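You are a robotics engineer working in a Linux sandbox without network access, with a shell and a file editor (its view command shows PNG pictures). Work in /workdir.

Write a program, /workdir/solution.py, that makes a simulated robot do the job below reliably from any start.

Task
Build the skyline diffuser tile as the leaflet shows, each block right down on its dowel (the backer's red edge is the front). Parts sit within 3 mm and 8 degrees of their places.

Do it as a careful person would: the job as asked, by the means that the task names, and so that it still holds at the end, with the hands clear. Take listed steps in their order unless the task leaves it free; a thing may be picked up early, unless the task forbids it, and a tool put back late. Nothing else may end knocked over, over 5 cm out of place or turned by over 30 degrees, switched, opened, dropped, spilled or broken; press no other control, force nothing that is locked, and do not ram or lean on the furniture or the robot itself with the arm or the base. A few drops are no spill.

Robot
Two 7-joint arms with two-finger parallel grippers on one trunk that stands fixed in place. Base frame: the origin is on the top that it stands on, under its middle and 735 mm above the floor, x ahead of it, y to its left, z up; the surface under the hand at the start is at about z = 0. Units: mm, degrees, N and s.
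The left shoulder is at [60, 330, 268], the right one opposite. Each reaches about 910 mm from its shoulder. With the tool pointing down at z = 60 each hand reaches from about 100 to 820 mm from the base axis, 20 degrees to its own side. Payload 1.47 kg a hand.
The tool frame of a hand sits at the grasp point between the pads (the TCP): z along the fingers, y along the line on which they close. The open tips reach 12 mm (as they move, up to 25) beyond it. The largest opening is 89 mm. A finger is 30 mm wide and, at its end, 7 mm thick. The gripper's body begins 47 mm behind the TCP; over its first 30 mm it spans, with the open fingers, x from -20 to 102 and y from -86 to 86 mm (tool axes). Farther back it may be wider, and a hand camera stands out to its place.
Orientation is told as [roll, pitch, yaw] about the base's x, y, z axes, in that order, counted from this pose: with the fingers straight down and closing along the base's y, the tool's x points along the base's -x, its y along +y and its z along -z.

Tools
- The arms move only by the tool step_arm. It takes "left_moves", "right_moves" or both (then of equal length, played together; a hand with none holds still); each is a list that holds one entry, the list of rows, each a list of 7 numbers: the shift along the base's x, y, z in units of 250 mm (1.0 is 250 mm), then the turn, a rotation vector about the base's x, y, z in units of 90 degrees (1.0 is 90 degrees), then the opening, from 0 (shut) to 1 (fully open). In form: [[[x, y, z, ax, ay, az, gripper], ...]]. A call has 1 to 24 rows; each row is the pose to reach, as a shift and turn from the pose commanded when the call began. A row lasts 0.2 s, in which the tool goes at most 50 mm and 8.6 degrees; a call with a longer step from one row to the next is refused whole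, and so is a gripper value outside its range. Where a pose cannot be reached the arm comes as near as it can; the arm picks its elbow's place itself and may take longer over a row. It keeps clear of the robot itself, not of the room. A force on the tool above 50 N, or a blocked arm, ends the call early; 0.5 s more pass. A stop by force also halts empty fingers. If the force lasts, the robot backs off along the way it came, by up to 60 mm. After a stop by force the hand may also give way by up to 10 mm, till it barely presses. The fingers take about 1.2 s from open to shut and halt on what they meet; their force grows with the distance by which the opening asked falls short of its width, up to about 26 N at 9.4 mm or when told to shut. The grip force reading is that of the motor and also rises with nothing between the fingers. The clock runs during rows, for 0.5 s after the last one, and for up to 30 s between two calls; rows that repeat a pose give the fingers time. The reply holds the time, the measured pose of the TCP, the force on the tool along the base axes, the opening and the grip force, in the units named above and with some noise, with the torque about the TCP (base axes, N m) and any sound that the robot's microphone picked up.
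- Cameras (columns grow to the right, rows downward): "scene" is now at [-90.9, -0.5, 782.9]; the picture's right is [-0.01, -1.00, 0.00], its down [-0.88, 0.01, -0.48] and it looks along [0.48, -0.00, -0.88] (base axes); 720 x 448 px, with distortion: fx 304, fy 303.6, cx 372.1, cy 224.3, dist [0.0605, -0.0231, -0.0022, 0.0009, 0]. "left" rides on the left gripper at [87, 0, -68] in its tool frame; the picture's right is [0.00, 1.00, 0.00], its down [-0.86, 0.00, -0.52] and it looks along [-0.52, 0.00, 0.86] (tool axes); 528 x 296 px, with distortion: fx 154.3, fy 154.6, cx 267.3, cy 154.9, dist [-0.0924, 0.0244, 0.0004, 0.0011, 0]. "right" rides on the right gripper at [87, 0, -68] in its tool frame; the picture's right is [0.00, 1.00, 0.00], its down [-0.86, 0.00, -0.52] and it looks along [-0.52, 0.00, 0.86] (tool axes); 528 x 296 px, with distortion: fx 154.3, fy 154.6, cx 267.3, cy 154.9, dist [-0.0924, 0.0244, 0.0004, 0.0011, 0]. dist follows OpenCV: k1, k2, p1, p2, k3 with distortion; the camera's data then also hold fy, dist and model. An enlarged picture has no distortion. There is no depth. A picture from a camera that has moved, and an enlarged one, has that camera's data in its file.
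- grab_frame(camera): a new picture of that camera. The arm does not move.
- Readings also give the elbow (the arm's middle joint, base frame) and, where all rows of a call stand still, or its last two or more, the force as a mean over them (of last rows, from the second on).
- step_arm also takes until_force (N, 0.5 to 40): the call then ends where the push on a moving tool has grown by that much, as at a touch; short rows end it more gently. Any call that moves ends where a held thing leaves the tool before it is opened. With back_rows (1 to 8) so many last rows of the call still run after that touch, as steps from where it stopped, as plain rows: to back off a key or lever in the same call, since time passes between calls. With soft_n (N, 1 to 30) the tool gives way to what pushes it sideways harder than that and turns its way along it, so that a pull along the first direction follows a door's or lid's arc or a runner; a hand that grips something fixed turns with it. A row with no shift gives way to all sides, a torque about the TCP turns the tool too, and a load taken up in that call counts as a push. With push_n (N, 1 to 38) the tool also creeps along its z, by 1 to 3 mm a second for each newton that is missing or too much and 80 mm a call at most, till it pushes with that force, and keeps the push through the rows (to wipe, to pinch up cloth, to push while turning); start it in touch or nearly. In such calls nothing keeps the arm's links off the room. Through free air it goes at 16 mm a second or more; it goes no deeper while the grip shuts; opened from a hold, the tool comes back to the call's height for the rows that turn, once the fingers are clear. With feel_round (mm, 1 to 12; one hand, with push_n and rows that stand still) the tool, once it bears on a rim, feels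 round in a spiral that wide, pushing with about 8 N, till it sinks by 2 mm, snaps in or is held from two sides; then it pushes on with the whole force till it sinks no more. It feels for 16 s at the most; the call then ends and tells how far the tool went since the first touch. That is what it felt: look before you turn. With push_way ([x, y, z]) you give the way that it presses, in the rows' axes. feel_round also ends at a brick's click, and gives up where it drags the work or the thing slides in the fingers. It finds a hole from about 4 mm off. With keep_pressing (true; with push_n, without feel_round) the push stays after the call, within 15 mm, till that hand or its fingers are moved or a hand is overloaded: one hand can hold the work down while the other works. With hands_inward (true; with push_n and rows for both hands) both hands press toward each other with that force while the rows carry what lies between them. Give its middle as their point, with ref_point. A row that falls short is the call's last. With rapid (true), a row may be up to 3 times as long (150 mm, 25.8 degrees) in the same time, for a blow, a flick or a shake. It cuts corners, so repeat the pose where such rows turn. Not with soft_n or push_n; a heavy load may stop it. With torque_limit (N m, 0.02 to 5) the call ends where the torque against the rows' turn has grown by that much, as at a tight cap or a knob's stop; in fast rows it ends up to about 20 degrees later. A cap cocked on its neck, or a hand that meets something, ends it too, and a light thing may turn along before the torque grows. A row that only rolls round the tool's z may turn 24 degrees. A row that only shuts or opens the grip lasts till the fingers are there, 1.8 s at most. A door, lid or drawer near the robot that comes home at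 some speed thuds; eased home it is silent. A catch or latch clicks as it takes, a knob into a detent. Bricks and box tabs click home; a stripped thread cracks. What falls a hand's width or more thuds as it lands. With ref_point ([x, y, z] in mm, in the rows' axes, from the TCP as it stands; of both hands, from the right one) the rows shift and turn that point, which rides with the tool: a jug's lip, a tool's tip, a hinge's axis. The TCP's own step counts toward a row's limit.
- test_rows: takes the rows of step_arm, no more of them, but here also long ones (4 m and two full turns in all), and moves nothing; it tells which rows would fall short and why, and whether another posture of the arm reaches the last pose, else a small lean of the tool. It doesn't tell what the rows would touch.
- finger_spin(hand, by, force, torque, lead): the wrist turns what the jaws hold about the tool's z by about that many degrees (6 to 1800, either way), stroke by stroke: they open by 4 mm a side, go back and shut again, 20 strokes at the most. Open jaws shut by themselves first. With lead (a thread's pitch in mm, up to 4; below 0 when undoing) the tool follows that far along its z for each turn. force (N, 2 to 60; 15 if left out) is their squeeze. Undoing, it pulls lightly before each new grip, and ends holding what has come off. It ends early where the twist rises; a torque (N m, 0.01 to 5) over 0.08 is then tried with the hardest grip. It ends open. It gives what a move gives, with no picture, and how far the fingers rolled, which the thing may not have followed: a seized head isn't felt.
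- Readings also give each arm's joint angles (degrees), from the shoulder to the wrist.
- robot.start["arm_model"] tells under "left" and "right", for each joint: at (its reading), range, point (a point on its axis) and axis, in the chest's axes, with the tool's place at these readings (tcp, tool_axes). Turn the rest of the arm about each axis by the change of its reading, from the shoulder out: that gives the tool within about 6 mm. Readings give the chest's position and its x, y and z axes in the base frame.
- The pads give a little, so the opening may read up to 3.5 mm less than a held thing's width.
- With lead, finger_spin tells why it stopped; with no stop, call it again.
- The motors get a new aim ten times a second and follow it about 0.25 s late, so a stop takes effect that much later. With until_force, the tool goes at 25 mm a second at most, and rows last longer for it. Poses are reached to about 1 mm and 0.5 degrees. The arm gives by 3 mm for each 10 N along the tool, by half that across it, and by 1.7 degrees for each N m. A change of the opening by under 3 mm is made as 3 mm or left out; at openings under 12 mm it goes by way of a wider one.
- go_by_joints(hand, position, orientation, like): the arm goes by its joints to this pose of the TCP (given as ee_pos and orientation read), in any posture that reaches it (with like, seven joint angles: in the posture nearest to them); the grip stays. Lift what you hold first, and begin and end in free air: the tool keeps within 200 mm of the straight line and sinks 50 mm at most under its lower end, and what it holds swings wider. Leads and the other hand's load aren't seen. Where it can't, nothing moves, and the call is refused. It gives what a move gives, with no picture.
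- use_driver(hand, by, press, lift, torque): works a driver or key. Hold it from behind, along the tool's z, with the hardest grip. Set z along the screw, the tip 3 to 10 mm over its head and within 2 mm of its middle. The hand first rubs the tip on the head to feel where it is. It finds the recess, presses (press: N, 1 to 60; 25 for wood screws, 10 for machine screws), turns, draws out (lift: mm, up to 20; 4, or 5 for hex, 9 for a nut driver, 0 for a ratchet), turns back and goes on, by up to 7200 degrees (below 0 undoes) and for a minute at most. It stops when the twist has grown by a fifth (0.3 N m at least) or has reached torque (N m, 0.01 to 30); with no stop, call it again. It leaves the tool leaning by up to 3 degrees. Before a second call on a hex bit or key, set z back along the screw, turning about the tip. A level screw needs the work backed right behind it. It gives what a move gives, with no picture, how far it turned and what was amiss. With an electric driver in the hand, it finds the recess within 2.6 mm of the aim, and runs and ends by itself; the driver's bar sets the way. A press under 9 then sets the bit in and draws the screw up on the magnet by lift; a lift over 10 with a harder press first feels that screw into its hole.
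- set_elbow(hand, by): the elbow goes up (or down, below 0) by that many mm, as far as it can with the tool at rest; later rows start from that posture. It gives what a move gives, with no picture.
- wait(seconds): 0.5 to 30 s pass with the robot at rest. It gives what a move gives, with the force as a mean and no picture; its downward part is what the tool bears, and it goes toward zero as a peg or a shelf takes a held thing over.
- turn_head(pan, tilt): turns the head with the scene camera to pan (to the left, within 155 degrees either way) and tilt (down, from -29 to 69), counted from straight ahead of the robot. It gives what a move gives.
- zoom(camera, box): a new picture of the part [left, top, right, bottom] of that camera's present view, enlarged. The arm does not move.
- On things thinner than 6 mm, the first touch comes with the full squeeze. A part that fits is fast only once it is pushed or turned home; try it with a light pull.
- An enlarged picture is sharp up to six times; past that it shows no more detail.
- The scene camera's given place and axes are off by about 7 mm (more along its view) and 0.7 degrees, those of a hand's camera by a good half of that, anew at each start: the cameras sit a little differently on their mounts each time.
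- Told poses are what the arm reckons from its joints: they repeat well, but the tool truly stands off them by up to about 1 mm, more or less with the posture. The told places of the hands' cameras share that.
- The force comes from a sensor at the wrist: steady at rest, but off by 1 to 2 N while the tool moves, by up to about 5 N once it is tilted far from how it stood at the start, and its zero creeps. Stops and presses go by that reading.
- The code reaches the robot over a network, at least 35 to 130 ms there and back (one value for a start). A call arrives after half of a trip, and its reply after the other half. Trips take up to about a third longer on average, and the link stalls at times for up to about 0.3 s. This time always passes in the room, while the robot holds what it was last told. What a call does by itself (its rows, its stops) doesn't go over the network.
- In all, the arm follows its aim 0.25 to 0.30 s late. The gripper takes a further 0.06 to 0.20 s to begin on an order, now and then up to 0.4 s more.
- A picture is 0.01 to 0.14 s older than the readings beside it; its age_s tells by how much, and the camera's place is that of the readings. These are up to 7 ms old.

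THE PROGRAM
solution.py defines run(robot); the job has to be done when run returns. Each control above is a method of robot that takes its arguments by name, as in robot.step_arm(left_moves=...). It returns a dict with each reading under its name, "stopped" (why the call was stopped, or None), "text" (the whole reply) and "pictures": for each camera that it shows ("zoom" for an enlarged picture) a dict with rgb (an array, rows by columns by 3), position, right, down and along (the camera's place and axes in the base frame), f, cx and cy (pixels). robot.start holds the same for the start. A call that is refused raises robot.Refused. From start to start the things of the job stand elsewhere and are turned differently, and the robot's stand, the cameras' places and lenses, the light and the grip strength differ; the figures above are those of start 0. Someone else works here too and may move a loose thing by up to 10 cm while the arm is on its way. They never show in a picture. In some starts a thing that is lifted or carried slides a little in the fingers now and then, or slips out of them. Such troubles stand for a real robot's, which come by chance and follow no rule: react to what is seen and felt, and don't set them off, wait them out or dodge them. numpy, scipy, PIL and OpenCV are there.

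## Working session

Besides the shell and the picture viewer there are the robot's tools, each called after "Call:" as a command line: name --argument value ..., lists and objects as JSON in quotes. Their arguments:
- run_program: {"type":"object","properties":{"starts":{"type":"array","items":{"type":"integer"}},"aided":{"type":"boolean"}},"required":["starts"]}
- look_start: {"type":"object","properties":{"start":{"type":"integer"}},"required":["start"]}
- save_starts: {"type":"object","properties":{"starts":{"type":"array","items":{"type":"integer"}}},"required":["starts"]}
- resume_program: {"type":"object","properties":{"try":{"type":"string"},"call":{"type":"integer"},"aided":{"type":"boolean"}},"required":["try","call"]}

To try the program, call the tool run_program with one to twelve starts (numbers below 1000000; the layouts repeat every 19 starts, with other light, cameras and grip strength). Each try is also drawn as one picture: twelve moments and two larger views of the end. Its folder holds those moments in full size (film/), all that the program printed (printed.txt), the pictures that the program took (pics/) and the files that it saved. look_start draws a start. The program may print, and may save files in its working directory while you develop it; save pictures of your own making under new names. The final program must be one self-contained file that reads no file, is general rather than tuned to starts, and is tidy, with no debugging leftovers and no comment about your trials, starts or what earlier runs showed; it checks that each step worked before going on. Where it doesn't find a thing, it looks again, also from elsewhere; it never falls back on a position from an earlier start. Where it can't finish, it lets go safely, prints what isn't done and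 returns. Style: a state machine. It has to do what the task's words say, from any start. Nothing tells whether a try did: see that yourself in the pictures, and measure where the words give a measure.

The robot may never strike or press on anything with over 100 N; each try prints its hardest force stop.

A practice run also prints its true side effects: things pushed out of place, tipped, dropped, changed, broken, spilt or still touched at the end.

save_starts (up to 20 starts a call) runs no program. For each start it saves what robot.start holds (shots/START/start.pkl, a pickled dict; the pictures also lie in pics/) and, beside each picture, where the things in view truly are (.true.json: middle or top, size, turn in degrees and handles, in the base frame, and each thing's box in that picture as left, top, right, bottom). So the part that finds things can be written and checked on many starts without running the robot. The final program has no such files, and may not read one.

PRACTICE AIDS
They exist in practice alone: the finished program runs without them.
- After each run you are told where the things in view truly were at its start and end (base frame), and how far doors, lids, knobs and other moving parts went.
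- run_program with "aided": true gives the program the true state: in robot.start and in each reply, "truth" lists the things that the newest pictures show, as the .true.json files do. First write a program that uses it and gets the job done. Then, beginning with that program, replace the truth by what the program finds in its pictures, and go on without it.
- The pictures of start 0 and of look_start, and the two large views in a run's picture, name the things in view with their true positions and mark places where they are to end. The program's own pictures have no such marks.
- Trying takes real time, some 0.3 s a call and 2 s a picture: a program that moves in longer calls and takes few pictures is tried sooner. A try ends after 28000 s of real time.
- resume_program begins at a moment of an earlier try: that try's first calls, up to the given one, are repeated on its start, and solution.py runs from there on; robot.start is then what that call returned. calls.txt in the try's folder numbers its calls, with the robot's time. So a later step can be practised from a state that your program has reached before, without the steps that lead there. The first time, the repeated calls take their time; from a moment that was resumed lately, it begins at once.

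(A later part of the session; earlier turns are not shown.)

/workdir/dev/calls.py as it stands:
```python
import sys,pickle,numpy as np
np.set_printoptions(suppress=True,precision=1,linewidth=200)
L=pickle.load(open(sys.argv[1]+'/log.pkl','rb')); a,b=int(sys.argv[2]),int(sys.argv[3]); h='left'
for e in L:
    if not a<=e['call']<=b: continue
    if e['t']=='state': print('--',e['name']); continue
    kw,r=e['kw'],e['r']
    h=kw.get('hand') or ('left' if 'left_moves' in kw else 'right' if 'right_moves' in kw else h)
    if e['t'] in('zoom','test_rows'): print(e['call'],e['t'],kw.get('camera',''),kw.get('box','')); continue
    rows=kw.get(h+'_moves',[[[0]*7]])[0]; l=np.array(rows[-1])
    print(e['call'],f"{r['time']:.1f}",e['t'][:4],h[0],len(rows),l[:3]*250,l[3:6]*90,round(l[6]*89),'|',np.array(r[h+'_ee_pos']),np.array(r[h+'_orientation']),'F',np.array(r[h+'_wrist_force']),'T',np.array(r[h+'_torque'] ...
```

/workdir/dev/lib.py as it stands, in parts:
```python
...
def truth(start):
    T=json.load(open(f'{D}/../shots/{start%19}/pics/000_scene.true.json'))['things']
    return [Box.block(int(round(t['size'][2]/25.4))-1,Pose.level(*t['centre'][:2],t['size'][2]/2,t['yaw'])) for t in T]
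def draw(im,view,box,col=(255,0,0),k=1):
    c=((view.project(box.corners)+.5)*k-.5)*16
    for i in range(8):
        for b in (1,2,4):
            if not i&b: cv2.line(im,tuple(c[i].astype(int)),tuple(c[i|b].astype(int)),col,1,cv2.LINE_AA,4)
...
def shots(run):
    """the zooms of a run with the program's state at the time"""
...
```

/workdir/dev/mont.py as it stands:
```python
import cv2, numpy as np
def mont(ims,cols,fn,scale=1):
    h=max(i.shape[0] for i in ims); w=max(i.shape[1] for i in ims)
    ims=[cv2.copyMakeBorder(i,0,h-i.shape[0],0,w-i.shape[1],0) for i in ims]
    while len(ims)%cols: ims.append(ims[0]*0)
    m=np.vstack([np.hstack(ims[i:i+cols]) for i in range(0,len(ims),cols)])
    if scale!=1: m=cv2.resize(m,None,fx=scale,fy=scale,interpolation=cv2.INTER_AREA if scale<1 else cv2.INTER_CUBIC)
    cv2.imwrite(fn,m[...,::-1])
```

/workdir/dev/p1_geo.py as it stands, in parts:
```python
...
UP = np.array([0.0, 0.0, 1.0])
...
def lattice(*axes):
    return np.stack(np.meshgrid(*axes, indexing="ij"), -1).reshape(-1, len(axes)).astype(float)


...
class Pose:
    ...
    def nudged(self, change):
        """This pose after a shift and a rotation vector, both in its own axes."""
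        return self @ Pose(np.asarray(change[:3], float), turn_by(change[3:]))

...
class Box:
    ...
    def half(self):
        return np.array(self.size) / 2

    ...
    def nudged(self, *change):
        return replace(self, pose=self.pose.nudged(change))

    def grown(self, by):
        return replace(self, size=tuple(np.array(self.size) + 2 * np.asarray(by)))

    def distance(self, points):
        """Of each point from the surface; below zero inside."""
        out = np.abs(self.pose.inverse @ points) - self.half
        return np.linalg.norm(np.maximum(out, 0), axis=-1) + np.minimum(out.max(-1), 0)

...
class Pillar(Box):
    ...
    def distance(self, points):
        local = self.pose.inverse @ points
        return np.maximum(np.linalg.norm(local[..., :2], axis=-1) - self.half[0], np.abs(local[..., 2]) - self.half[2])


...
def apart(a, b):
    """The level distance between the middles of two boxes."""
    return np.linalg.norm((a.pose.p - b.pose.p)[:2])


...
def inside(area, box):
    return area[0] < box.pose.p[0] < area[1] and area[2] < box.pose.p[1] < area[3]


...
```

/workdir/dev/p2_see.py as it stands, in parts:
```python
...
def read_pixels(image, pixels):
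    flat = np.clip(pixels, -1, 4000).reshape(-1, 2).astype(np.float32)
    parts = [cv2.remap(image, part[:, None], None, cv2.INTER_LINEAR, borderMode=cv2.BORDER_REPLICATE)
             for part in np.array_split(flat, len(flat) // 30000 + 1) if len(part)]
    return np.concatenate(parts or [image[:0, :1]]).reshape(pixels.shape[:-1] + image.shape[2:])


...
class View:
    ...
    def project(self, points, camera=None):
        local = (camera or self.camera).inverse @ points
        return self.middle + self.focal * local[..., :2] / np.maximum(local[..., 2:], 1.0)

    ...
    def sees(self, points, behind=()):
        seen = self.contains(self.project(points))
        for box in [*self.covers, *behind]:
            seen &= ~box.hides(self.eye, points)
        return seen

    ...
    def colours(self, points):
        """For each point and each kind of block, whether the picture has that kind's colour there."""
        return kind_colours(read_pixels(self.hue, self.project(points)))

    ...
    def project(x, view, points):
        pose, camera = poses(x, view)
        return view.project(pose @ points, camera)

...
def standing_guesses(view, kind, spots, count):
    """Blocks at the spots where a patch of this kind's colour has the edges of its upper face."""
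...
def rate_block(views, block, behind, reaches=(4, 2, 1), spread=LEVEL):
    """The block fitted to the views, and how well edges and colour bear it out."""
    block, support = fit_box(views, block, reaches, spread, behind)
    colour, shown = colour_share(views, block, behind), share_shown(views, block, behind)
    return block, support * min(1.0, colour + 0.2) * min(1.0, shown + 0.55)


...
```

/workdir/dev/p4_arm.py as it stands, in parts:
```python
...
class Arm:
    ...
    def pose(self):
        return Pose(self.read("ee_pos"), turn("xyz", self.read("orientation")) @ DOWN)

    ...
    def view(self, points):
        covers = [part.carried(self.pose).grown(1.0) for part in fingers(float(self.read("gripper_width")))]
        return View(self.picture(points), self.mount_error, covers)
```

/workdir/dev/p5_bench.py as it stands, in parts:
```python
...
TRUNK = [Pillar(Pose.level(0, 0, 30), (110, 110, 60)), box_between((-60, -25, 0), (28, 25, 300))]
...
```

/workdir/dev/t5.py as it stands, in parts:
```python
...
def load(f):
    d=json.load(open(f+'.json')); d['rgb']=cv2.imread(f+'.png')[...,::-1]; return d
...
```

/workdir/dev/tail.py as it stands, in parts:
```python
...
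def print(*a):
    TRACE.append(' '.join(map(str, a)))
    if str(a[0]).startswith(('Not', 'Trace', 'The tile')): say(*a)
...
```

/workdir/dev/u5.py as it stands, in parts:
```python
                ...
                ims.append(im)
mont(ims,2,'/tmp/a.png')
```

Call:
run_program --starts '[38,47,67]' --aided true

```text
start 38: the program ran to its end; ended at 439 s after 233 calls; force stops 0; side effects: none; picture: runs/014_start38/film.png
truly, at the start (base frame, mm): three-inch tile block middle [357.0, 267.0, 38.0], turned -100.0 degrees; one-inch tile block middle [265.0, 200.0, 13.0], turned -128.0 degrees; four-inch tile block middle [463.0, 235.0, 51.0], turned -110.0 degrees; two-inch tile block middle [245.0, 271.0, 25.0], turned -97.0 degrees; four-inch tile block middle [377.0, -244.0, 51.0], turned -75.0 degrees; two-inch tile block middle [235.0, -245.0, 25.0], turned -67.0 degrees; three-inch tile block middle [305.0, -243.0, 38.0], turned -93.0 degrees; one-inch tile block middle [162.0, -78.0, 13.0], turned -114.0 degrees; one-inch tile block middle [362.0, 203.0, 13.0], turned -86.0 degrees; three-inch tile block middle [289.0, 336.0, 38.0], turned -125.0 degrees; two-inch tile block middle [426.0, 173.0, 25.0], turned -88.0 degrees; four-inch tile block middle [475.0, 319.0, 51.0], turned -76.0 degrees; two-inch tile block middle [427.0, -175.0, 25.0], turned -103.0 degrees; four-inch tile block middle [414.0, -340.0, 51.0], turned 19.0 degrees; one-inch tile block middle [225.0, -135.0, 13.0], turned -75.0 degrees; three-inch tile block middle [301.0, -329.0, 38.0], turned -130.0 degrees
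truly, at the end (base frame, mm): three-inch tile block middle [421.0, 360.0, 38.0], turned 0.0 degrees; one-inch tile block middle [327.0, 70.0, 25.0], turned -97.0 degrees; four-inch tile block middle [463.0, 235.0, 51.0], turned -110.0 degrees; two-inch tile block middle [288.0, 75.0, 37.0], turned -97.0 degrees; four-inch tile block middle [377.0, -244.0, 51.0], turned -75.0 degrees; two-inch tile block middle [318.0, -6.0, 37.0], turned -97.0 degrees; three-inch tile block middle [305.0, -243.0, 38.0], turned -93.0 degrees; one-inch tile block middle [279.0, -3.0, 25.0], turned -97.0 degrees; one-inch tile block middle [400.0, 23.0, 25.0], turned -97.0 degrees; three-inch tile block middle [289.0, 336.0, 38.0], turned -125.0 degrees; two-inch tile block middle [361.0, 27.0, 37.0], turned -96.0 degrees; four-inch tile block middle [475.0, 319.0, 51.0], turned -76.0 degrees; two-inch tile block middle [391.0, -54.0, 37.0], turned -97.0 degrees; four-inch tile block middle [414.0, -340.0, 51.0], turned 19.0 degrees; one-inch tile block middle [352.0, -50.0, 25.0], turned -97.0 degrees; three-inch tile block middle [301.0, -329.0, 38.0], turned -130.0 degrees
Not finished: the hand does not come away from a block. Blocks still to set: 4 orange three-inch, 4 pale four-inch.
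placed 8 real 355 cpu 52 31:choose>search

start 47: the program ran to its end; ended at 388 s after 201 calls; force stops 0; side effects: none; picture: runs/014_start47/film.png
truly, at the start (base frame, mm): three-inch tile block middle [256.0, 265.0, 38.0], turned -101.0 degrees; one-inch tile block middle [156.0, 226.0, 13.0], turned -91.0 degrees; four-inch tile block middle [334.0, 253.0, 51.0], turned -98.0 degrees; two-inch tile block middle [122.0, 167.0, 25.0], turned -97.0 degrees; four-inch tile block middle [301.0, -259.0, 51.0], turned -108.0 degrees; two-inch tile block middle [22.0, -185.0, 25.0], turned -100.0 degrees; three-inch tile block middle [216.0, -251.0, 38.0], turned -94.0 degrees; one-inch tile block middle [67.0, -95.0, 13.0], turned -83.0 degrees; one-inch tile block middle [294.0, 167.0, 13.0], turned -96.0 degrees; three-inch tile block middle [337.0, 315.0, 38.0], turned -99.0 degrees; two-inch tile block middle [354.0, 164.0, 25.0], turned -86.0 degrees; four-inch tile block middle [458.0, 235.0, 51.0], turned -69.0 degrees; two-inch tile block middle [330.0, -175.0, 25.0], turned -93.0 degrees; four-inch tile block middle [326.0, -325.0, 51.0], turned -104.0 degrees; one-inch tile block middle [170.0, -175.0, 13.0], turned -96.0 degrees; three-inch tile block middle [245.0, -342.0, 38.0], turned -102.0 degrees
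truly, at the end (base frame, mm): three-inch tile block middle [256.0, 265.0, 38.0], turned -101.0 degrees; one-inch tile block middle [156.0, 226.0, 13.0], turned -91.0 degrees; four-inch tile block middle [334.0, 253.0, 51.0], turned -98.0 degrees; two-inch tile block middle [122.0, 167.0, 25.0], turned -97.0 degrees; four-inch tile block middle [301.0, -259.0, 51.0], turned -108.0 degrees; two-inch tile block middle [22.0, -185.0, 25.0], turned -100.0 degrees; three-inch tile block middle [216.0, -251.0, 38.0], turned -94.0 degrees; one-inch tile block middle [178.0, -1.0, 25.0], turned -96.0 degrees; one-inch tile block middle [226.0, 71.0, 25.0], turned -97.0 degrees; three-inch tile block middle [337.0, 315.0, 38.0], turned -99.0 degrees; two-inch tile block middle [354.0, 164.0, 25.0], turned -86.0 degrees; four-inch tile block middle [458.0, 235.0, 51.0], turned -69.0 degrees; two-inch tile block middle [330.0, -175.0, 25.0], turned -93.0 degrees; four-inch tile block middle [326.0, -325.0, 51.0], turned -104.0 degrees; one-inch tile block middle [251.0, -50.0, 25.0], turned -96.0 degrees; three-inch tile block middle [245.0, -342.0, 38.0], turned -102.0 degrees
Not finished: the hand does not come away from a block. Blocks still to set: 1 brown one-inch, 4 grey two-inch, 4 orange three-inch, 4 pale four-inch.
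placed 3 real 324 cpu 70 31:choose>search 95:approach>choose 96:approach>choose 97:approach>choose 99:approach>choose 116:approach>choose 117:approach>choose 145:aim>lost 147:choose>search 179:grip>approach 181:approach>choose

start 67: the program ran to its end; ended at 238 s after 125 calls; force stops 0; side effects: none; picture: runs/014_start67/film.png
truly, at the start (base frame, mm): three-inch tile block middle [357.0, 169.0, 38.0], turned -87.0 degrees; one-inch tile block middle [271.0, 84.0, 13.0], turned -107.0 degrees; four-inch tile block middle [445.0, 170.0, 51.0], turned -95.0 degrees; two-inch tile block middle [166.0, 40.0, 25.0], turned -104.0 degrees; four-inch tile block middle [427.0, -339.0, 51.0], turned -108.0 degrees; two-inch tile block middle [115.0, -241.0, 25.0], turned -74.0 degrees; three-inch tile block middle [316.0, -339.0, 38.0], turned 34.0 degrees; one-inch tile block middle [126.0, -177.0, 13.0], turned -81.0 degrees; one-inch tile block middle [378.0, 98.0, 13.0], turned -137.0 degrees; three-inch tile block middle [324.0, 280.0, 38.0], turned -88.0 degrees; two-inch tile block middle [447.0, 78.0, 25.0], turned -111.0 degrees; four-inch tile block middle [457.0, 269.0, 51.0], turned -136.0 degrees; two-inch tile block middle [453.0, -231.0, 25.0], turned -117.0 degrees; four-inch tile block middle [382.0, -466.0, 51.0], turned -99.0 degrees; one-inch tile block middle [386.0, -273.0, 13.0], turned -69.0 degrees; three-inch tile block middle [301.0, -420.0, 38.0], turned -96.0 degrees
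truly, at the end (base frame, mm): three-inch tile block middle [357.0, 169.0, 38.0], turned -87.0 degrees; one-inch tile block middle [326.0, -29.0, 25.0], turned -97.0 degrees; four-inch tile block middle [445.0, 170.0, 51.0], turned -95.0 degrees; two-inch tile block middle [166.0, 40.0, 25.0], turned -104.0 degrees; four-inch tile block middle [427.0, -339.0, 51.0], turned -108.0 degrees; two-inch tile block middle [115.0, -241.0, 25.0], turned -74.0 degrees; three-inch tile block middle [316.0, -339.0, 38.0], turned 34.0 degrees; one-inch tile block middle [279.0, -102.0, 25.0], turned -97.0 degrees; one-inch tile block middle [372.0, 37.0, 19.0], turned 81.0 degrees; three-inch tile block middle [324.0, 280.0, 38.0], turned -88.0 degrees; two-inch tile block middle [447.0, 78.0, 25.0], turned -111.0 degrees; four-inch tile block middle [457.0, 269.0, 51.0], turned -136.0 degrees; two-inch tile block middle [453.0, -231.0, 25.0], turned -117.0 degrees; four-inch tile block middle [382.0, -466.0, 51.0], turned -99.0 degrees; one-inch tile block middle [352.0, -150.0, 25.0], turned -97.0 degrees; three-inch tile block middle [301.0, -420.0, 38.0], turned -96.0 degrees
Not finished: the hand does not come away from a block. Blocks still to set: 1 brown one-inch, 4 grey two-inch, 4 orange three-inch, 4 pale four-inch.
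placed 3 real 195 cpu 26 75:carry>lost 77:choose>search
```

```bash
cd /workdir/runs; for s in 38 47 67; do echo == $s; head -12 014_start$s/trace.txt | cut -c1-260; echo ...; tail -14 014_start$s/trace.txt | cut -c1-260; done; cd ../dev; python3 calls.py ../runs/014_start38 218 233
```

```text
== 38
3 t4 cpu0.4 find_backer->CALIBRATE  
28 t43 cpu2.8 calibrate->READ_PLAN [339.2  10.5] -6.61 [  5.1  -2.4 -12.7   0.3   0.4  -0.1] [338.7  10.2] -6.70 [ 2.2 -3.5 -3.  -0.1  0.1  0.3] scene [ 10.    6.6 -14.4   0.6   1.    0.2] 
29 t43 cpu0.4 read_plan->SURVEY OBPGPGOBBOGPGPBO [555.8 -69.8 132.1] 
31 t43 cpu2.1 survey->CHOOSE  miss[0, 0, 0, 1] 
31 t43 cpu0.0 choose->SEARCH  
79 t155 cpu29.3 search->CHOOSE  miss[0, 0, 0, 0] ['fallen k3 n3 none', 'fallen k3 n4 none', 'fallen k3 n3 none', 'fallen k3 n4 none', 'fallen k3 n4 none', 'fallen k3 n2 [ 278.  -481.3  146.4] ax[0.9 0.5 0.1]']
79 t155 cpu2.4 choose->APPROACH left k0 [161.4 -77.8  12.7] up1.0 tilt0 g1.2 c3.4 -> (3, 2) 
82 t163 cpu0.5 approach->GRIP left k0 [161.8 -76.8  12.7] up1.0 tilt0 g1.2 c3.4 -> (3, 2) miss[0, 0, 0, 0] 
92 t177 cpu0.2 aim->SEAT held [-1.  -0.2  0.3] [0.  0.3 0. ] ['tile[ 0.8 -0.1] -0.07 s0.98']
93 t180 cpu0.0 seat->RELEASE off [ 0.  -0.2  0.3] 
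95 t183 cpu1.7 choose->APPROACH left k0 [ 225.4 -134.3   12.7] up1.0 tilt0 g1.2 c4.4 -> (1, 3) 
98 t189 cpu0.6 approach->GRIP left k0 [ 225.7 -134.4   12.7] up1.0 tilt0 g1.2 c4.4 -> (1, 3) miss[0, 0, 0, 0] 
...
181 t343 cpu0.4 approach->GRIP right k1 [ 426.6 -176.1   25.4] up1.0 tilt0 g0.0 c0.7 -> (0, 3) miss[0, 0, 0, 0] 
191 t359 cpu0.2 aim->SEAT held [-0.2 -0.1 -0.2] [-0.  -0.2  0. ] ['tile[0.3 0.4] -0.04 s0.99']
192 t363 cpu0.0 seat->RELEASE off [0.5 0.4 0.1] 
194 t366 cpu0.7 choose->APPROACH right k1 [244.8 271.6  25.4] up1.0 tilt0 g0.0 c6.1 -> (3, 0) 
197 t371 cpu0.4 approach->GRIP right k1 [244.2 270.1  25.4] up1.0 tilt0 g0.0 c5.9 -> (3, 0) miss[0, 0, 0, 0] 
207 t386 cpu0.2 aim->SEAT held [-0.8 -0.1 -0.2] [0. 0. 0.] ['tile[ 1.3 -1. ] 0.48 s0.71']
208 t390 cpu0.0 seat->RELEASE off [ 0.3  0.  -0.1] 
210 t393 cpu0.4 choose->APPROACH left k1 [ 235.5 -244.6   25.4] up1.0 tilt0 g0.0 c5.7 -> (2, 2) 
214 t402 cpu0.6 approach->GRIP left k1 [ 235.7 -244.1   25.4] up1.0 tilt0 g0.0 c5.7 -> (2, 2) miss[0, 0, 0, 0] 
225 t420 cpu0.2 aim->SEAT held [-2.2 -0.2  1. ] [ 0.  -2.2  0. ] ['tile[ 1.1 -0.6] 0.03 s0.86']
229 t431 cpu0.0 seat->RELEASE off [-2.4  0.8  1. ] ['[-0.2 -0.2 12.5]>[-1.2 -0.1  2.2] c[22.9 10.5]', '[-1.4  1.   2. ]>[-2.4  0.8  1. ] c[11.4 -4.1]']
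231 t434 cpu0.0 release->GIVE_UP  
Not finished: the hand does not come away from a block. Blocks still to set: 4 orange three-inch, 4 pale four-inch.
233 t439 cpu0.0 give_up->DONE  
== 47
3 t4 cpu0.4 find_backer->CALIBRATE  
28 t40 cpu2.8 calibrate->READ_PLAN [239.   10.5] -6.69 [ 1.3  0.7 -4.6 -0.1 -0.2  0.1] [238.9  12.3] -6.48 [ 0.  -5.3 -0.6 -0.9 -0.3  0.2] scene [-5.6 -3.3  0.8  0.6 -0.3  0.5] 
29 t40 cpu0.5 read_plan->SURVEY OBPGPGOBBOGPGPBO [492.4 -29.8 132.1] 
31 t40 cpu2.0 survey->CHOOSE  miss[0, 0, 0, 1] 
31 t40 cpu0.0 choose->SEARCH  
76 t146 cpu28.6 search->CHOOSE  miss[0, 0, 0, 0] ['fallen k3 n3 none', 'fallen k3 n4 none', 'fallen k3 n3 none', 'fallen k3 n4 none', 'fallen k3 n4 [458.6 237.3  50.8] ax[-0. -0.  1.]']
76 t146 cpu4.3 choose->APPROACH left k0 [ 169.2 -173.3   12.7] up1.0 tilt0 g1.2 c4.8 -> (1, 3) 
78 t154 cpu0.8 approach->GRIP left k0 [ 169.9 -174.6   12.7] up1.0 tilt0 g1.2 c4.9 -> (1, 3) miss[0, 0, 0, 0] 
89 t171 cpu0.2 aim->SEAT held [-0.5  0.2  0.1] [ 0.   0.1 -0. ] ['tile[-0.1  0.1] 0.02 s0.70']
90 t174 cpu0.0 seat->RELEASE off [-0.2  0.  -0. ] 
92 t177 cpu2.5 choose->APPROACH right k0 [156.2 227.   12.7] up1.0 tilt0 g2.0 c7.2 -> (2, 0) 
   REFUSED go_by_joints it found no way there; nothing moved
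...
160 t312 cpu0.3 approach->GRIP left k0 [225.3  69.6  30.6] up1.0 tilt10 g1.2 c7.7 -> [270.  187.3  12.7] miss[0, 0, 0, 0] 
169 t324 cpu0.2 aim->SET_DOWN held [-0.9  0.  -0.1] [-0.  -0.2 -0. ] 
170 t328 cpu0.0 set_down->RELEASE off [ 0.2 -0.2  1.2] 
172 t331 cpu1.6 choose->APPROACH left k0 [270.  187.3  12.7] up1.0 tilt0 g2.0 c7.4 -> (2, 0) 
175 t336 cpu0.8 approach->GRIP left k0 [270.1 188.2  12.7] up1.0 tilt0 g2.0 c7.9 -> (2, 0) miss[0, 0, 0, 0] 
179 t349 cpu0.0 grip->APPROACH  
181 t350 cpu0.5 approach->CHOOSE left k0 [270.1 188.2  12.7] up1.0 tilt0 g2.0 c7.9 -> (2, 0) miss[0, 0, 0, 0] 
181 t350 cpu1.4 choose->APPROACH right k0 [218.6 194.5  12.7] up1.0 tilt0 g1.2 c8.8 -> (2, 0) 
184 t358 cpu0.6 approach->GRIP right k0 [217.3 195.1  12.7] up1.0 tilt0 g1.2 c9.1 -> (2, 0) miss[0, 0, 0, 0] 
195 t375 cpu0.2 aim->SEAT held [-0.6  0.  -0.2] [ 0.  -0.1 -0. ] ['tile[-0.2  0.1] -0.01 s0.74']
197 t379 cpu0.0 seat->RELEASE off [ 0.4 -0.3 -0.1] ['[ 0.3 -0.3 11.3]>[ 0.4 -0.3 -0.1] c[ -5.7 -28.2]']
199 t383 cpu0.0 release->GIVE_UP  
Not finished: the hand does not come away from a block. Blocks still to set: 1 brown one-inch, 4 grey two-inch, 4 orange three-inch, 4 pale four-inch.
201 t388 cpu0.0 give_up->DONE  
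== 67
3 t8 cpu0.3 find_backer->CALIBRATE  
28 t46 cpu2.8 calibrate->READ_PLAN [338.5 -89. ] -6.64 [-3.9  1.3  4.1 -0.2  0.2  0.1] [339.7 -89.5] -6.72 [-1.6 -2.8  4.1 -0.4 -0.2 -0.2] scene [-9.6  1.7  2.4  0.2 -0.8  0.3] 
29 t46 cpu0.4 read_plan->SURVEY OBPGPGOBBOGPGPBO [594.4 -81.2 132.9] 
31 t46 cpu2.3 survey->CHOOSE  miss[0, 0, 0, 0] 
31 t46 cpu3.7 choose->APPROACH right k0 [272.   85.1  12.7] up1.0 tilt0 g1.2 c3.4 -> (2, 0) 
33 t58 cpu0.5 approach->GRIP right k0 [271.6  84.5  12.7] up1.0 tilt0 g1.2 c3.4 -> (2, 0) miss[0, 0, 0, 0] 
44 t75 cpu0.2 aim->SEAT held [-0.4 -0.1  0. ] [-0.  -0.1  0. ] ['tile[ 0.  -0.1] 0.05 s0.92']
45 t78 cpu0.0 seat->RELEASE off [-0.6 -0.1  0.1] 
47 t81 cpu2.8 choose->APPROACH right k0 [ 125.6 -175.9   12.7] up1.0 tilt30 g2.4 c11.7 -> (3, 2) 
50 t89 cpu0.5 approach->GRIP right k0 [ 126.9 -177.2   12.7] up1.0 tilt30 g2.4 c11.7 -> (3, 2) miss[0, 0, 0, 0] 
60 t104 cpu0.2 aim->SEAT held [-1.  -0.1  0.2] [ 0. -0.  0.] ['tile[0.  0.3] 0.25 s0.82']
61 t107 cpu0.0 seat->RELEASE off [0.7 0.1 0.5] 
...
77 t136 cpu0.0 lost->CHOOSE  
77 t136 cpu0.0 choose->SEARCH left k0 [377.4  98.3  12.7] up1.0 tilt30 g2.4 c14.5 -> (0, 1) 
90 t166 cpu5.9 search->CHOOSE  miss[0, 0, 0, 0] ['fallen k0 n4 [372.7  36.8  19.1] ax[0.2 1.  0. ]', 'FLIPPED']
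90 t166 cpu1.2 choose->APPROACH right k0 [ 386.7 -273.5   12.7] up1.0 tilt45 g3.4 c23.0 -> [ 370.  -264.5   12.7] 
93 t178 cpu0.6 approach->GRIP right k0 [ 386.8 -272.    12.7] up1.0 tilt45 g3.4 c23.4 -> [ 370.  -264.5   12.7] miss[0, 0, 0, 0] 
103 t194 cpu0.2 aim->SET_DOWN held [-1.1 -0.1  0. ] [0.  0.2 0. ] 
104 t196 cpu0.0 set_down->RELEASE off [0.7 0.  0. ] 
106 t199 cpu0.8 choose->APPROACH right k0 [ 370.  -264.5   12.7] up1.0 tilt15 g2.4 c8.3 -> (1, 3) 
109 t207 cpu0.6 approach->GRIP right k0 [ 370.7 -264.5   12.7] up1.0 tilt15 g2.4 c7.4 -> (1, 3) miss[0, 0, 0, 0] 
119 t224 cpu0.2 aim->SEAT held [-1.6 -0.1 -0. ] [ 0.  -0.2  0. ] ['tile[-0.   0.9] -0.08 s0.97']
121 t229 cpu0.0 seat->RELEASE off [0.5 1.  0.3] ['[-0.2  0.1  2.1]>[0.5 1.  0.3] c[ 1.3 -8.1]']
123 t233 cpu0.0 release->GIVE_UP  
Not finished: the hand does not come away from a block. Blocks still to set: 1 brown one-inch, 4 grey two-inch, 4 orange three-inch, 4 pale four-inch.
125 t238 cpu0.0 give_up->DONE  
218 zoom left [197, 126, 336, 254]
219 412.2 step l 2 [0. 0. 0.] [0. 0. 0.] 0 | [ 236.  -244.4   54.9] [ 0.1 -0.1 22.7] F [0.2 0.1 0.4] T [-20.  20.   0.] w 37.9  
-- carry
220 413.7 step l 4 [ 0.  0. 10.] [0. 0. 0.] 0 | [ 235.6 -244.7   64.8] [ 0.1 -0.1 22.6] F [ 0.   0.  -0.4] T [-10.   0.   0.] w 37.9  
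221 416.9 step l 13 [ 81.5 237.1  69.6] [  0.   -0.1 -29.4] 0 | [316.6  -7.2 134. ] [ 0.3 -0.1 -6.7] F [ 0.1 -0.1 -0.3] T [10. 10.  0.] w 37.9  
-- aim
222 418.0 step l 2 [ 0.   0.  -4.2] [0. 0. 0.] 0 | [317.4  -7.1 130.3] [ 0.3 -0.1 -6.7] F [ 0.2  0.1 -0.3] T [-20.  20. -10.] w 37.9  
223 zoom left [206, 86, 326, 247]
224 419.3 step l 2 [ 4.6 -0.5  0. ] [0.3 2.3 0.1] 0 | [321.9  -7.5 129.9] [ 0.1  2.2 -6.8] F [ 0.1  0.2 -0.3] T [-20.  20.  10.] w 37.9  
225 420.4 step l 2 [-0.  -0.1 -3. ] [0. 0. 0.] 0 | [321.7  -7.6 127.1] [ 0.   2.2 -6.8] F [ 0.1  0.2 -0.4] T [-20.  10.   0.] w 37.9  
-- seat
226 425.4 step l 24 [  0.    0.  -56.7] [0. 0. 0.] 0 | [321.6  -7.8  77.7] [ 0.1  2.2 -6.8] F [ 0.   0.1 -0.5] T [ 20.  50. -10.] w 37.9 stopped in row 22 (left hand): the force on the tool changed by as muc 
227 427.6 step l 8 [0. 0. 0.] [0. 0. 0.] 0 | [320.6  -7.7  67.4] [-0.1  1.7 -6.8] F [ 0.1 -0.4  6.3] T [  70. -110.  -20.] w 37.9  
228 428.7 step l 4 [ 0.   0.  -7.2] [0. 0. 0.] 0 | [320.4  -6.6  67.2] [ 0.   2.  -6.8] F [1.3 0.3 0.6] T [-10. -30.  10.] w 37.9 stopped in row 3 (left hand): the force on the tool changed by as much 
229 430.9 step l 8 [0. 0. 0.] [0. 0. 0.] 0 | [319.4  -6.8  66.2] [-0.1  1.5 -6.7] F [-2.1  2.1 16.2] T [ 20. -30.   0.] w 37.9  
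-- release
230 432.6 step l 2 [0. 0. 0.] [0. 0. 0.] 45 | [319.2  -6.7  66.2] [-0.1  1.5 -6.7] F [ 0.1  0.1 -0.2] T [-20.  10.   0.] w 44.8  
231 434.3 step l 5 [ 0.  0. 30.] [0. 0. 0.] 45 | [317.1  -3.   87.4] [ 0.3  2.1 -6.7] F [ 0.1  0.2 -0.2] T [-20.  20.  10.] w 44.8  
-- give_up
232 436.7 step l 9 [  0.    0.  212.6] [0. 0. 0.] 45 | [317.5  -3.  300.1] [ 0.3  2.1 -6.7] F [ 0.3  0.  -0.2] T [ 10.  50. -10.] w 44.8  
233 439.4 go_b l 1 [0 0 0] [0 0 0] 0 | [380.7 329.2 540. ] [-0.2  0.2 45. ] F [ 0.3 -0.4  0.1] T [70. 40. 10.] w 44.8  
```

```bash
cd /workdir/dev; python3 calls.py ../runs/014_start47 196 200; python3 calls.py ../runs/014_start67 120 124; python3 - <<'EOF'
import pickle
L=pickle.load(open('../runs/014_start38/log.pkl','rb'))
for e in L:
    if e['t']!='state' and e['call'] in (229,230,231): print(e['call'],e['r']['text'][:900],'\n')
EOF
grep -n "def press" -A12 bak/p4_arm.py; grep -n "def release" -A14 bak/p7_job.py bak/p6*.py | head -40
```

```text
196 377.1 step r 13 [  0.    0.  -28.2] [0. 0. 0.] 0 | [226.1  72.3  59.4] [ -0.1  -0.1 -96.6] F [ 0.1 -0.2 -0.1] T [10. 40.  0.] w 38.1 stopped in row 7 (right hand): the force on the tool changed by as muc 
197 379.3 step r 8 [0. 0. 0.] [0. 0. 0.] 0 | [226.2  72.3  48. ] [  0.1   0.1 -96.6] F [0.5 0.5 6.9] T [-170.   70.   40.] w 38.1  
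-- release
198 381.1 step r 2 [0. 0. 0.] [0. 0. 0.] 45 | [226.1  72.1  48. ] [  0.    0.1 -96.6] F [-0.2  0.1  0. ] T [-40.   0.  20.] w 45.1  
199 382.7 step r 5 [ 0.  0. 30.] [0. 0. 0.] 45 | [224.8  70.8  74.1] [  0.    0.1 -96.6] F [ 0.  -0.5  0.2] T [60. 30. 10.] w 45.1  
-- give_up
200 385.1 step r 9 [  0.    0.  225.9] [0. 0. 0.] 45 | [224.8  70.4 300. ] [  0.    0.1 -96.6] F [-0.1 -0.1  0.1] T [ 0. 30.  0.] w 45.1  
120 227.2 step r 13 [  0.   0. -28.] [0. 0. 0.] 0 | [ 352.3 -147.1   54.6] [  0.1 -15.  -96.5] F [-0.5 -0.1  1.4] T [110.   0.  10.] w 38.1 stopped in row 11 (right hand): the force on the tool changed by as mu 
121 229.4 step r 8 [0. 0. 0.] [0. 0. 0.] 0 | [ 353.  -146.2   52.8] [  0.  -14.9 -96.6] F [ 0.1 -1.3 14.1] T [-40. -40. -30.] w 38.1  
-- release
122 231.1 step r 2 [0. 0. 0.] [0. 0. 0.] 45 | [ 352.8 -146.4   52.7] [  0.  -14.9 -96.6] F [-0.1 -0.4  0.7] T [110. -30.  10.] w 45.2  
123 232.7 step r 5 [ 0.  0. 30.] [0. 0. 0.] 45 | [ 349.7 -148.3   76.8] [ -0.5 -14.9 -96.5] F [-0.1 -0.4  0.5] T [100. -30.   0.] w 45.2  
-- give_up
124 235.1 step r 9 [  0.    0.  223.2] [0. 0. 0.] 45 | [ 349.7 -148.4  299.9] [ -0.5 -14.9 -96.5] F [-0.5 -0.3  0.6] T [ 80. -90.  30.] w 45.2  
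229 time: 430.9
left_ee_pos: [319.4, -6.8, 66.2]
left_orientation: [-0.1, 1.5, -6.7]
left_wrist_force: [-2.1, 2.1, 16.2]
left_mean force: [-1.67, 2.21, 13.77]
left_torque: [0.02, -0.03, 0.0]
left_gripper_width: 37.9
left_gripper_force: 25.7
left_joint angles: [52.3, 8.2, -0.3, 136.9, 2.0, 36.0, -136.4]
left_elbow: [117.2, 256.1, 551.1]
right_ee_pos: [380.1, -330.3, 539.9]
right_orientation: [-0.2, -0.1, -45.0]
right_wrist_force: [0.1, -0.1, 0.0]
right_mean force: [0.02, -0.06, -0.03]
right_torque: [0.01, 0.0, -0.01]
right_gripper_width: 44.8
right_gripper_force: 0.0
right_joint angles: [0.6, -15.4, -0.3, 78.8, -0.3, 116.7, -134.9]
right_elbow: [33.0, -331.0, 564.0]
left joints allow a turn about the tool's z of: [40.0, -320.0]
chest position: [-0.1, 0.0, 268.0]
chest axes: [[1.0, 0.0, 0.0002], [0.0, 1.0, 0.0], [-0.0002, 0.0, 1.0]]
head pan, tilt: [-1.4, 62.3] 

230 time: 432.6
left_ee_pos: [319.2, -6.7, 66.2]
left_orientation: [-0.1, 1.5, -6.7]
left_wrist_force: [0.1, 0.1, -0.2]
left_mean force: [0.1, 0.22, 0.04]
left_torque: [-0.02, 0.01, 0.0]
left_gripper_width: 44.8
left_gripper_force: 0.1
left_joint angles: [52.2, 8.2, -0.2, 136.9, 2.0, 36.0, -136.4]
left_elbow: [117.2, 256.1, 551.1]
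right_ee_pos: [380.2, -330.3, 539.9]
right_orientation: [-0.2, -0.1, -45.0]
right_wrist_force: [-0.1, -0.1, 0.1]
right_mean force: [0.0, -0.08, 0.0]
right_torque: [0.02, -0.03, -0.01]
right_gripper_width: 44.8
right_gripper_force: 0.1
right_joint angles: [0.6, -15.4, -0.3, 78.8, -0.3, 116.7, -134.9]
right_elbow: [33.0, -331.0, 564.0]
left joints allow a turn about the tool's z of: [40.0, -320.0]
chest position: [-0.1, 0.0, 268.0]
chest axes: [[1.0, 0.0, 0.0], [0.0, 1.0, 0.0], [0.0, 0.0, 1.0]]
head pan, tilt: [-1.4, 62.3] 

231 time: 434.3
left_ee_pos: [317.1, -3.0, 87.4]
left_orientation: [0.3, 2.1, -6.7]
left_wrist_force: [0.1, 0.2, -0.2]
left_torque: [-0.02, 0.02, 0.01]
left_gripper_width: 44.8
left_gripper_force: 0.1
left_joint angles: [51.8, 4.9, 0.0, 136.4, 1.9, 40.4, -136.4]
left_elbow: [107.9, 269.0, 555.0]
right_ee_pos: [380.2, -330.3, 539.8]
right_orientation: [-0.2, -0.1, -45.0]
right_wrist_force: [0.0, -0.1, 0.0]
right_torque: [0.02, -0.02, -0.01]
right_gripper_width: 44.8
right_gripper_force: 0.0
right_joint angles: [0.6, -15.4, -0.3, 78.8, -0.3, 116.7, -134.9]
right_elbow: [33.0, -331.0, 564.0]
left joints allow a turn about the tool's z of: [40.0, -310.0]
chest position: [-0.1, 0.0, 268.0]
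chest axes: [[1.0, 0.0, 0.0], [0.0, 1.0, 0.0], [0.0, 0.0, 1.0]]
head pan, tilt: [-1.4, 62.3] 

177:    def press(self, force):
178-        """Push down for a moment, giving way to the sides."""
179-        before = self.read("wrist_force"), self.read("torque")
180-        self.link.call("step_arm", **self.rows([self.commanded] * 8), push_n=force, push_way=[0, 0, -1], soft_n=1.5)
181-        self.load = self.read("wrist_force") - before[0], 1000 * (self.read("torque") - before[1])
182-        self.commanded = self.pose
183-
184-    def contact_offset(self, z):
185-        """Where, seen from under the TCP, the last push met something at this height."""
186-        force, torque = self.load
187-        torque = torque - np.cross(UP * (z - self.pose.p[2]), force)
188-        return np.array([-torque[1], torque[0], 0]) / max(force[2], 1.0)
189-
bak/p7_job.py:245:    def release(self):
bak/p7_job.py-246-        bench, move, arm = self.bench, self.move, self.move.arm
bak/p7_job.py-247-        arm.set_opening(RELEASE_OPENING)
bak/p7_job.py-248-        arm.rise(30, step=8.0)
bak/p7_job.py-249-        arm.move(arm.commanded.at_height(LOOK_Z))
bak/p7_job.py-250-        cell, self.held = bench.cell_under(move.goal), None
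bak/p7_job.py-251-        if cell:
bak/p7_job.py-252-            bench.placed[cell] = seated(bench.backer, cell, move.goal.kind)
bak/p7_job.py-253-        else:
bak/p7_job.py-254-            bench.loose.append(move.goal)
bak/p7_job.py-255-        return State.CHOOSE
bak/p7_job.py-256-
bak/p7_job.py-257-    def lost(self):
bak/p7_job.py-258-        arm = self.move.arm
bak/p7_job.py-259-        self.bench.fallen_kinds.add(self.held.kind)
```

```bash
cd /workdir/runs; sed -n 11,30p 014_start47/trace.txt | cut -c1-330; cd ../dev; python3 calls.py ../runs/014_start47 134 147
```

```text
92 t177 cpu2.5 choose->APPROACH right k0 [156.2 227.   12.7] up1.0 tilt0 g2.0 c7.2 -> (2, 0) 
   REFUSED go_by_joints it found no way there; nothing moved
95 t185 cpu0.0 approach->CHOOSE right k0 [156.2 227.   12.7] up1.0 tilt0 g2.0 c7.2 -> (2, 0) miss[0, 0, 0, 0] 
95 t185 cpu2.5 choose->APPROACH right k0 [156.2 227.   12.7] up1.0 tilt0 g3.4 c9.5 -> (2, 0) 
   REFUSED go_by_joints it found no way there; nothing moved
96 t185 cpu0.0 approach->CHOOSE right k0 [156.2 227.   12.7] up1.0 tilt0 g3.4 c9.5 -> (2, 0) miss[0, 0, 0, 0] 
96 t185 cpu2.4 choose->APPROACH right k0 [156.2 227.   12.7] up1.0 tilt15 g2.4 c10.3 -> (2, 0) 
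   REFUSED go_by_joints it found no way there; nothing moved
97 t185 cpu0.0 approach->CHOOSE right k0 [156.2 227.   12.7] up1.0 tilt15 g2.4 c10.3 -> (2, 0) miss[0, 0, 0, 0] 
97 t185 cpu2.3 choose->APPROACH right k0 [156.2 227.   12.7] up1.0 tilt0 g3.4 c11.4 -> (2, 0) 
99 t197 cpu0.4 approach->CHOOSE right k0 [156.2 227.   12.7] up1.0 tilt0 g3.4 c11.4 -> (2, 0) miss[0, 0, 0, 0] 
99 t197 cpu2.3 choose->APPROACH right k0 [ 66.6 -93.3  12.7] up1.0 tilt30 g2.4 c11.7 -> (3, 2) 
101 t204 cpu0.6 approach->GRIP right k0 [ 66.1 -92.8  12.7] up1.0 tilt30 g2.4 c11.7 -> (3, 2) miss[0, 0, 0, 0] 
111 t219 cpu0.2 aim->SEAT held [0.3 0.1 0.2] [ 0.   0.1 -0. ] ['tile[ 0.1 -0.8] -0.16 s0.91']
112 t222 cpu0.0 seat->RELEASE off [ 0.1 -0.2  0. ] 
114 t225 cpu1.2 choose->APPROACH right k0 [153.8 228.5  12.7] up1.0 tilt15 g2.4 c16.2 -> (2, 0) 
   REFUSED go_by_joints it found no way there; nothing moved
116 t229 cpu0.0 approach->CHOOSE right k0 [153.8 228.5  12.7] up1.0 tilt15 g2.4 c16.2 -> (2, 0) miss[0, 0, 0, 0] 
116 t229 cpu1.2 choose->APPROACH right k0 [153.8 228.5  12.7] up1.0 tilt30 g2.4 c20.7 -> (2, 0) 
   REFUSED go_by_joints it found no way there; nothing moved
134 265.8 step l 9 [  0.    0.  238.3] [0. 0. 0.] 45 | [257.4 165.6 299.9] [   0.    44.9 -119.9] F [ 0.1  0.  -0.4] T [30. 10.  0.] w 45.1  
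135 270.6 go_b l 1 [0 0 0] [0 0 0] 0 | [269.9 187.4 300. ] [-0.1 -0.1 60.1] F [-0.3 -0.2 -0.1] T [ 20. -60. -10.] w 45.1  
136 zoom left [193, 25, 333, 169]
-- grip
137 test_rows  
138 273.6 step l 7 [  -3.7   -5.7 -153.9] [ 0.  0. -0.] 52 | [266.  181.4 145.8] [ 0.  -0.1 60.2] F [-0.2 -0.1 -0.4] T [ 20. -20. -10.] w 52.5  
139 279.0 step l 24 [   0.     0.  -105.8] [ 0.  0. -0.] 52 | [266.4 181.9  40. ] [ 0.  -0.1 60.2] F [-0.4 -0.2 -0.3] T [ 30. -60. -20.] w 52.5  
140 280.0 step l 2 [ 0.   0.  -4.4] [0. 0. 0.] 52 | [265.9 182.1  36. ] [ 0.  -0.1 60.2] F [-0.3 -0.2 -0.1] T [ 20. -40.   0.] w 52.5  
141 zoom left [206, 143, 326, 249]
142 281.5 step l 2 [0. 0. 0.] [0. 0. 0.] 0 | [266.  182.   36.1] [ 0.  -0.1 60.2] F [-0.2 -0.2  0. ] T [ 10. -30.   0.] w 38.1  
-- carry
143 282.9 step l 4 [ 0.  0. 10.] [0. 0. 0.] 0 | [266.7 181.1  45.5] [-0.1 -0.1 60.2] F [-0.3  0.  -0.3] T [  0. -60. -10.] w 38.1  
144 285.1 step l 8 [ -41.1 -116.5   43.2] [ 0.1 -0.  23.5] 0 | [224.2  64.6  88.6] [ 0.  -0.1 83.6] F [ 0.   0.1 -0.5] T [-10.   0. -10.] w 38.1  
-- aim
145 286.7 step l 5 [  0.   0. -15.] [0. 0. 0.] 0 | [225.7  65.4  74.1] [ 0.  -0.1 83.5] F [-0.3  0.  -0.1] T [  0. -40. -10.] w 31.1  
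-- lost
146 288.5 step l 2 [0. 0. 0.] [0. 0. 0.] 45 | [225.7  65.4  74.1] [ 0.  -0.1 83.5] F [-0.3  0.  -0.1] T [  0. -30. -10.] w 44.8  
147 290.1 step l 5 [ 0.  0. 30.] [0. 0. 0.] 45 | [225.   65.3 104.2] [-0.1 -0.1 83.5] F [-0.4  0.  -0.3] T [-20. -50.   0.] w 44.8  
-- choose
-- search
```

```bash
cd /workdir/dev; cat > v1.py <<'EOF'
from lib import *
import sys
ims=[]
for run in sys.argv[1:]:
    S=shots(run); st=int(run.split('start')[1]); T=truth(st)
    sv=[s for s in S if s.state=='survey']; nxt=S[S.index(sv[-1])+1]
    for t in T:
        if not any(b.kind==t.kind and apart(b,t)<8 for b in nxt.loose): print(run,'missed',t.kind,t.pose.p)
    s=sv[0]; v=s.view(); im=s.pic['rgb'].copy()
    for b in nxt.loose: draw(im,v,b)
    ims.append(im); print(im.shape)
cv2.imwrite('/tmp/a.png',np.hstack([cv2.copyMakeBorder(i,0,max(j.shape[0] for j in ims)-i.shape[0],0,0,0) for i in ims])[...,::-1])
EOF
python3 v1.py 014_start38 014_start47; python3 calls.py ../runs/014_start47 175 181
```

```text
014_start38 missed 3 [475. 319.  51.]
(450, 720, 3)
014_start47 missed 3 [458. 236.  51.]
(450, 720, 3)
175 zoom left [192, 25, 333, 170]
-- grip
176 test_rows  
177 338.5 step l 7 [  -3.9   -6.  -153.9] [ 0.   0.  -0.3] 52 | [265.9 181.1 145.9] [ 0.1  0.  59.9] F [-0.2 -0.2 -0.3] T [ 30. -20. -10.] w 52.2  
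178 343.9 step l 24 [   0.     0.  -105.8] [0. 0. 0.] 52 | [266.4 180.7  47.8] [ 0.2  0.  59.5] F [-0.4 -0.2  0.7] T [ 40.   0. -10.] w 52.5 stopped in row 23 (left hand): the force on the tool changed by as muc 
179 349.1 step l 23 [  4.    6.9 252.2] [0. 0. 0.] 52 | [269.8 188.  299.8] [ 0.1  0.  59.5] F [-0.3  0.1 -0.6] T [-20. -50. -20.] w 52.2  
-- approach
180 349.9 go_b l 1 [0 0 0] [0 0 0] 0 | [269.8 187.9 299.6] [ 0.1  0.  59.5] F [-0.4  0.1 -0.4] T [-20. -60. -10.] w 52.2  
181 zoom left [192, 26, 333, 170]
-- choose
-- approach
```

View /tmp/a.png

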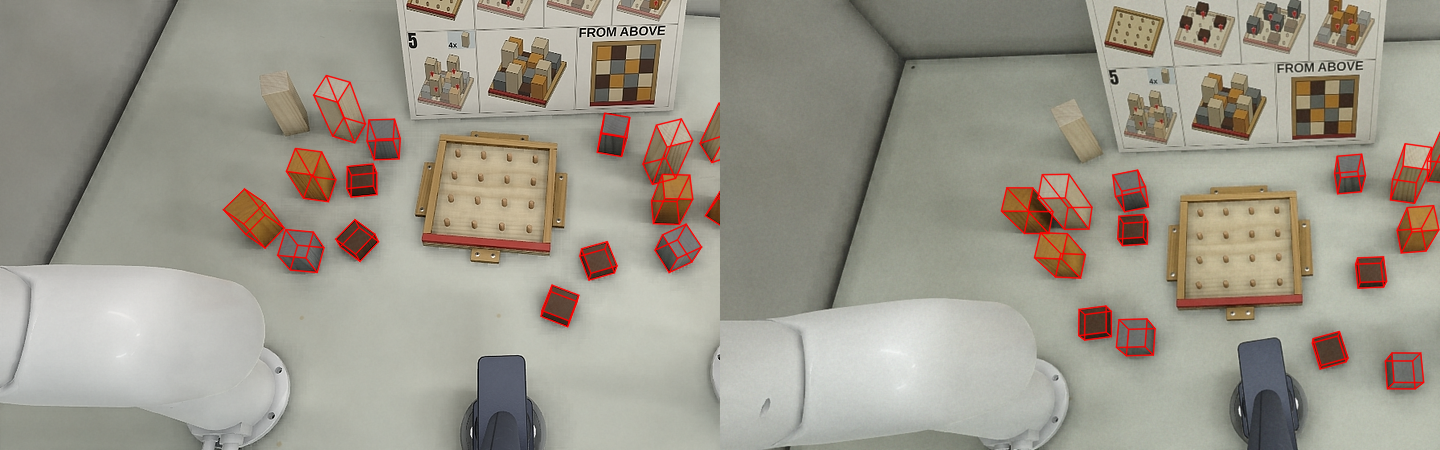

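```bash
cd /workdir/dev; cat > v2.py <<'EOF'
from lib import *
import sys
for run in sys.argv[1:]:
    S=shots(run); st=int(run.split('start')[1]); T=truth(st)
    for s in [s for s in S if s.state=='survey']:
        v=s.view()
        for t in T:
            if t.kind==3 and v.sees(t.pose.p[None])[0]:
                top=t.pose@lattice((-9,0,9),(-9,0,9),[t.half[2]])
                b,sc=rate_block([v],t,[])
                spots=lattice(np.arange(-30,30,3)+t.pose.p[0],np.arange(-30,30,3)+t.pose.p[1],[0])
                g=standing_guesses(v,3,spots,3)
                print(run,t.pose.p,'hue',read_pixels(v.hue,v.project(top)).mean(0),'col',v.colours(top)[:,3].mean().round(2),'score',round(sc,2),'shift',(b.pose.p-t.pose.p)[:2],[(round(apart(x,t)),round(rate_block([v],x,[])[1],2)) for x in g])
EOF
python3 v2.py 014_start38 014_start47
```

```text
014_start38 [463. 235.  51.] hue [-0.07  0.06  0.05] col 1.0 score 0.98 shift [1.39 0.9 ] [(0, np.float64(0.98)), (28, np.float64(0.26)), (12, np.float64(0.35))]
014_start38 [ 377. -244.   51.] hue [-0.04  0.08  0.06] col 1.0 score 0.9 shift [-2.62 -0.89] [(3, np.float64(0.9)), (42, np.float64(0.29)), (15, np.float64(0.4))]
014_start38 [475. 319.  51.] hue [-0.14  0.07  0.06] col 1.0 score 0.98 shift [2.3  0.94] [(3, np.float64(0.98)), (35, np.float64(0.38)), (12, np.float64(0.51))]
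014_start38 [463. 235.  51.] hue [-0.07  0.06  0.05] col 1.0 score 0.98 shift [1.4  0.87] [(3, np.float64(0.98)), (11, np.float64(0.32)), (38, np.float64(0.26))]
014_start38 [ 377. -244.   51.] hue [-0.05  0.08  0.06] col 1.0 score 0.92 shift [-2.51 -0.82] [(3, np.float64(0.92)), (40, np.float64(0.33)), (19, np.float64(0.37))]
014_start38 [ 414. -340.   51.] hue [-0.02  0.07  0.06] col 1.0 score 1.0 shift [-2.25 -0.56] [(3, np.float64(1.0)), (38, np.float64(0.3)), (15, np.float64(0.43))]
014_start47 [334. 253.  51.] hue [-0.02  0.06  0.05] col 1.0 score 0.98 shift [0.08 3.35] [(3, np.float64(0.98)), (30, np.float64(0.33)), (15, np.float64(0.32))]
014_start47 [ 301. -259.   51.] hue [0.04 0.07 0.06] col 1.0 score 1.0 shift [-0.07  0.04] [(0, np.float64(1.0)), (37, np.float64(0.43)), (16, np.float64(0.49))]
014_start47 [458. 236.  51.] hue [-0.07  0.07  0.06] col 1.0 score 1.0 shift [0.3  2.06] [(3, np.float64(1.0)), (32, np.float64(0.57)), (12, np.float64(0.65))]
014_start47 [334. 253.  51.] hue [-0.03  0.06  0.05] col 1.0 score 1.0 shift [0.1  3.56] [(3, np.float64(1.0)), (28, np.float64(0.37)), (15, np.float64(0.49))]
014_start47 [ 301. -259.   51.] hue [0.03 0.07 0.06] col 1.0 score 0.95 shift [-0.06  0.23] [(0, np.float64(0.95)), (40, np.float64(0.45)), (35, np.float64(0.44))]
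014_start47 [458. 236.  51.] hue [-0.09  0.07  0.06] col 1.0 score 1.0 shift [0.28 2.26] [(3, np.float64(1.0)), (32, np.float64(0.49)), (12, np.float64(0.65))]
014_start47 [ 326. -324.   51.] hue [0.05 0.07 0.06] col 1.0 score 0.89 shift [ 0.41 -0.72] [(0, np.float64(0.89)), (38, np.float64(0.43)), (12, np.float64(0.51))]
```

```bash
cd /workdir/dev; cat > v3.py <<'EOF'
from lib import *
import sys
class R: pass
for run in sys.argv[1:]:
    S=shots(run); st=int(run.split('start')[1]); T=truth(st)
    for s,area in zip([s for s in S if s.state=='survey'],((0, 640, -50, 540), (0, 640, -540, 50))):
        v=s.view(); fixed=[s.backer,s.leaflet.nudged(45,0,0,0,0,0).grown((50,5,5)),*TRUNK]
        spots = lattice(np.arange(*area[:2], 3), np.arange(*area[2:], 3), [0])
        for box in fixed: spots = spots[box.distance(spots + UP * 5) > 12]
        for k in range(4):
            g=standing_guesses(v,k,spots,400)
            print(run,k,len(g),[next((n for n,x in enumerate(g) if apart(x,t)<8),None) for t in T if t.kind==k and inside(area,t)], [tuple(x.pose.p[:2].astype(int).tolist()) for x in g[:30]] if k==3 and area[3]>100 else '')
EOF
python3 v3.py 014_start38 014_start47
```

```text
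014_start38 0 20 [1, 0] 
014_start38 1 105 [2, 1] 
014_start38 2 33 [0, 1] 
014_start38 3 134 [14, 35] [(465, -32), (465, -14), (627, -38), (219, -44), (618, 76), (198, 13), (627, -5), (618, -29), (240, 85), (450, 73), (453, 88), (234, 73), (627, 85), (453, 61), (465, 235), (222, -26), (228, 43), (222, -14), (228, 22), (198, 28), (426, 103), (231, 55), (630, 112), (465, 73), (225, 10), (627, 7), (456, -23), (627, 67), (450, 109), (465, 91)]
014_start38 0 25 [0, 1] 
014_start38 1 90 [4, 2] 
014_start38 2 41 [1, 0] 
014_start38 3 244 [6, 15] 
014_start47 0 18 [0, 1] 
014_start47 1 160 [2, 1] 
014_start47 2 34 [1, 0] 
014_start47 3 213 [18, 32] [(603, 4), (576, 49), (606, 19), (579, 34), (570, 10), (129, -41), (609, 37), (417, 133), (405, 103), (411, 31), (111, 16), (408, 115), (408, 13), (591, 160), (573, 115), (615, 103), (633, 28), (555, 7), (333, 256), (567, 31), (636, 148), (591, 19), (606, 157), (582, 124), (588, 148), (588, 46), (621, 34), (585, 112), (567, -2), (579, -35)]
014_start47 0 24 [0, 1] 
014_start47 1 93 [4, 0] 
014_start47 2 42 [0, 1] 
014_start47 3 265 [1, 14] 
```

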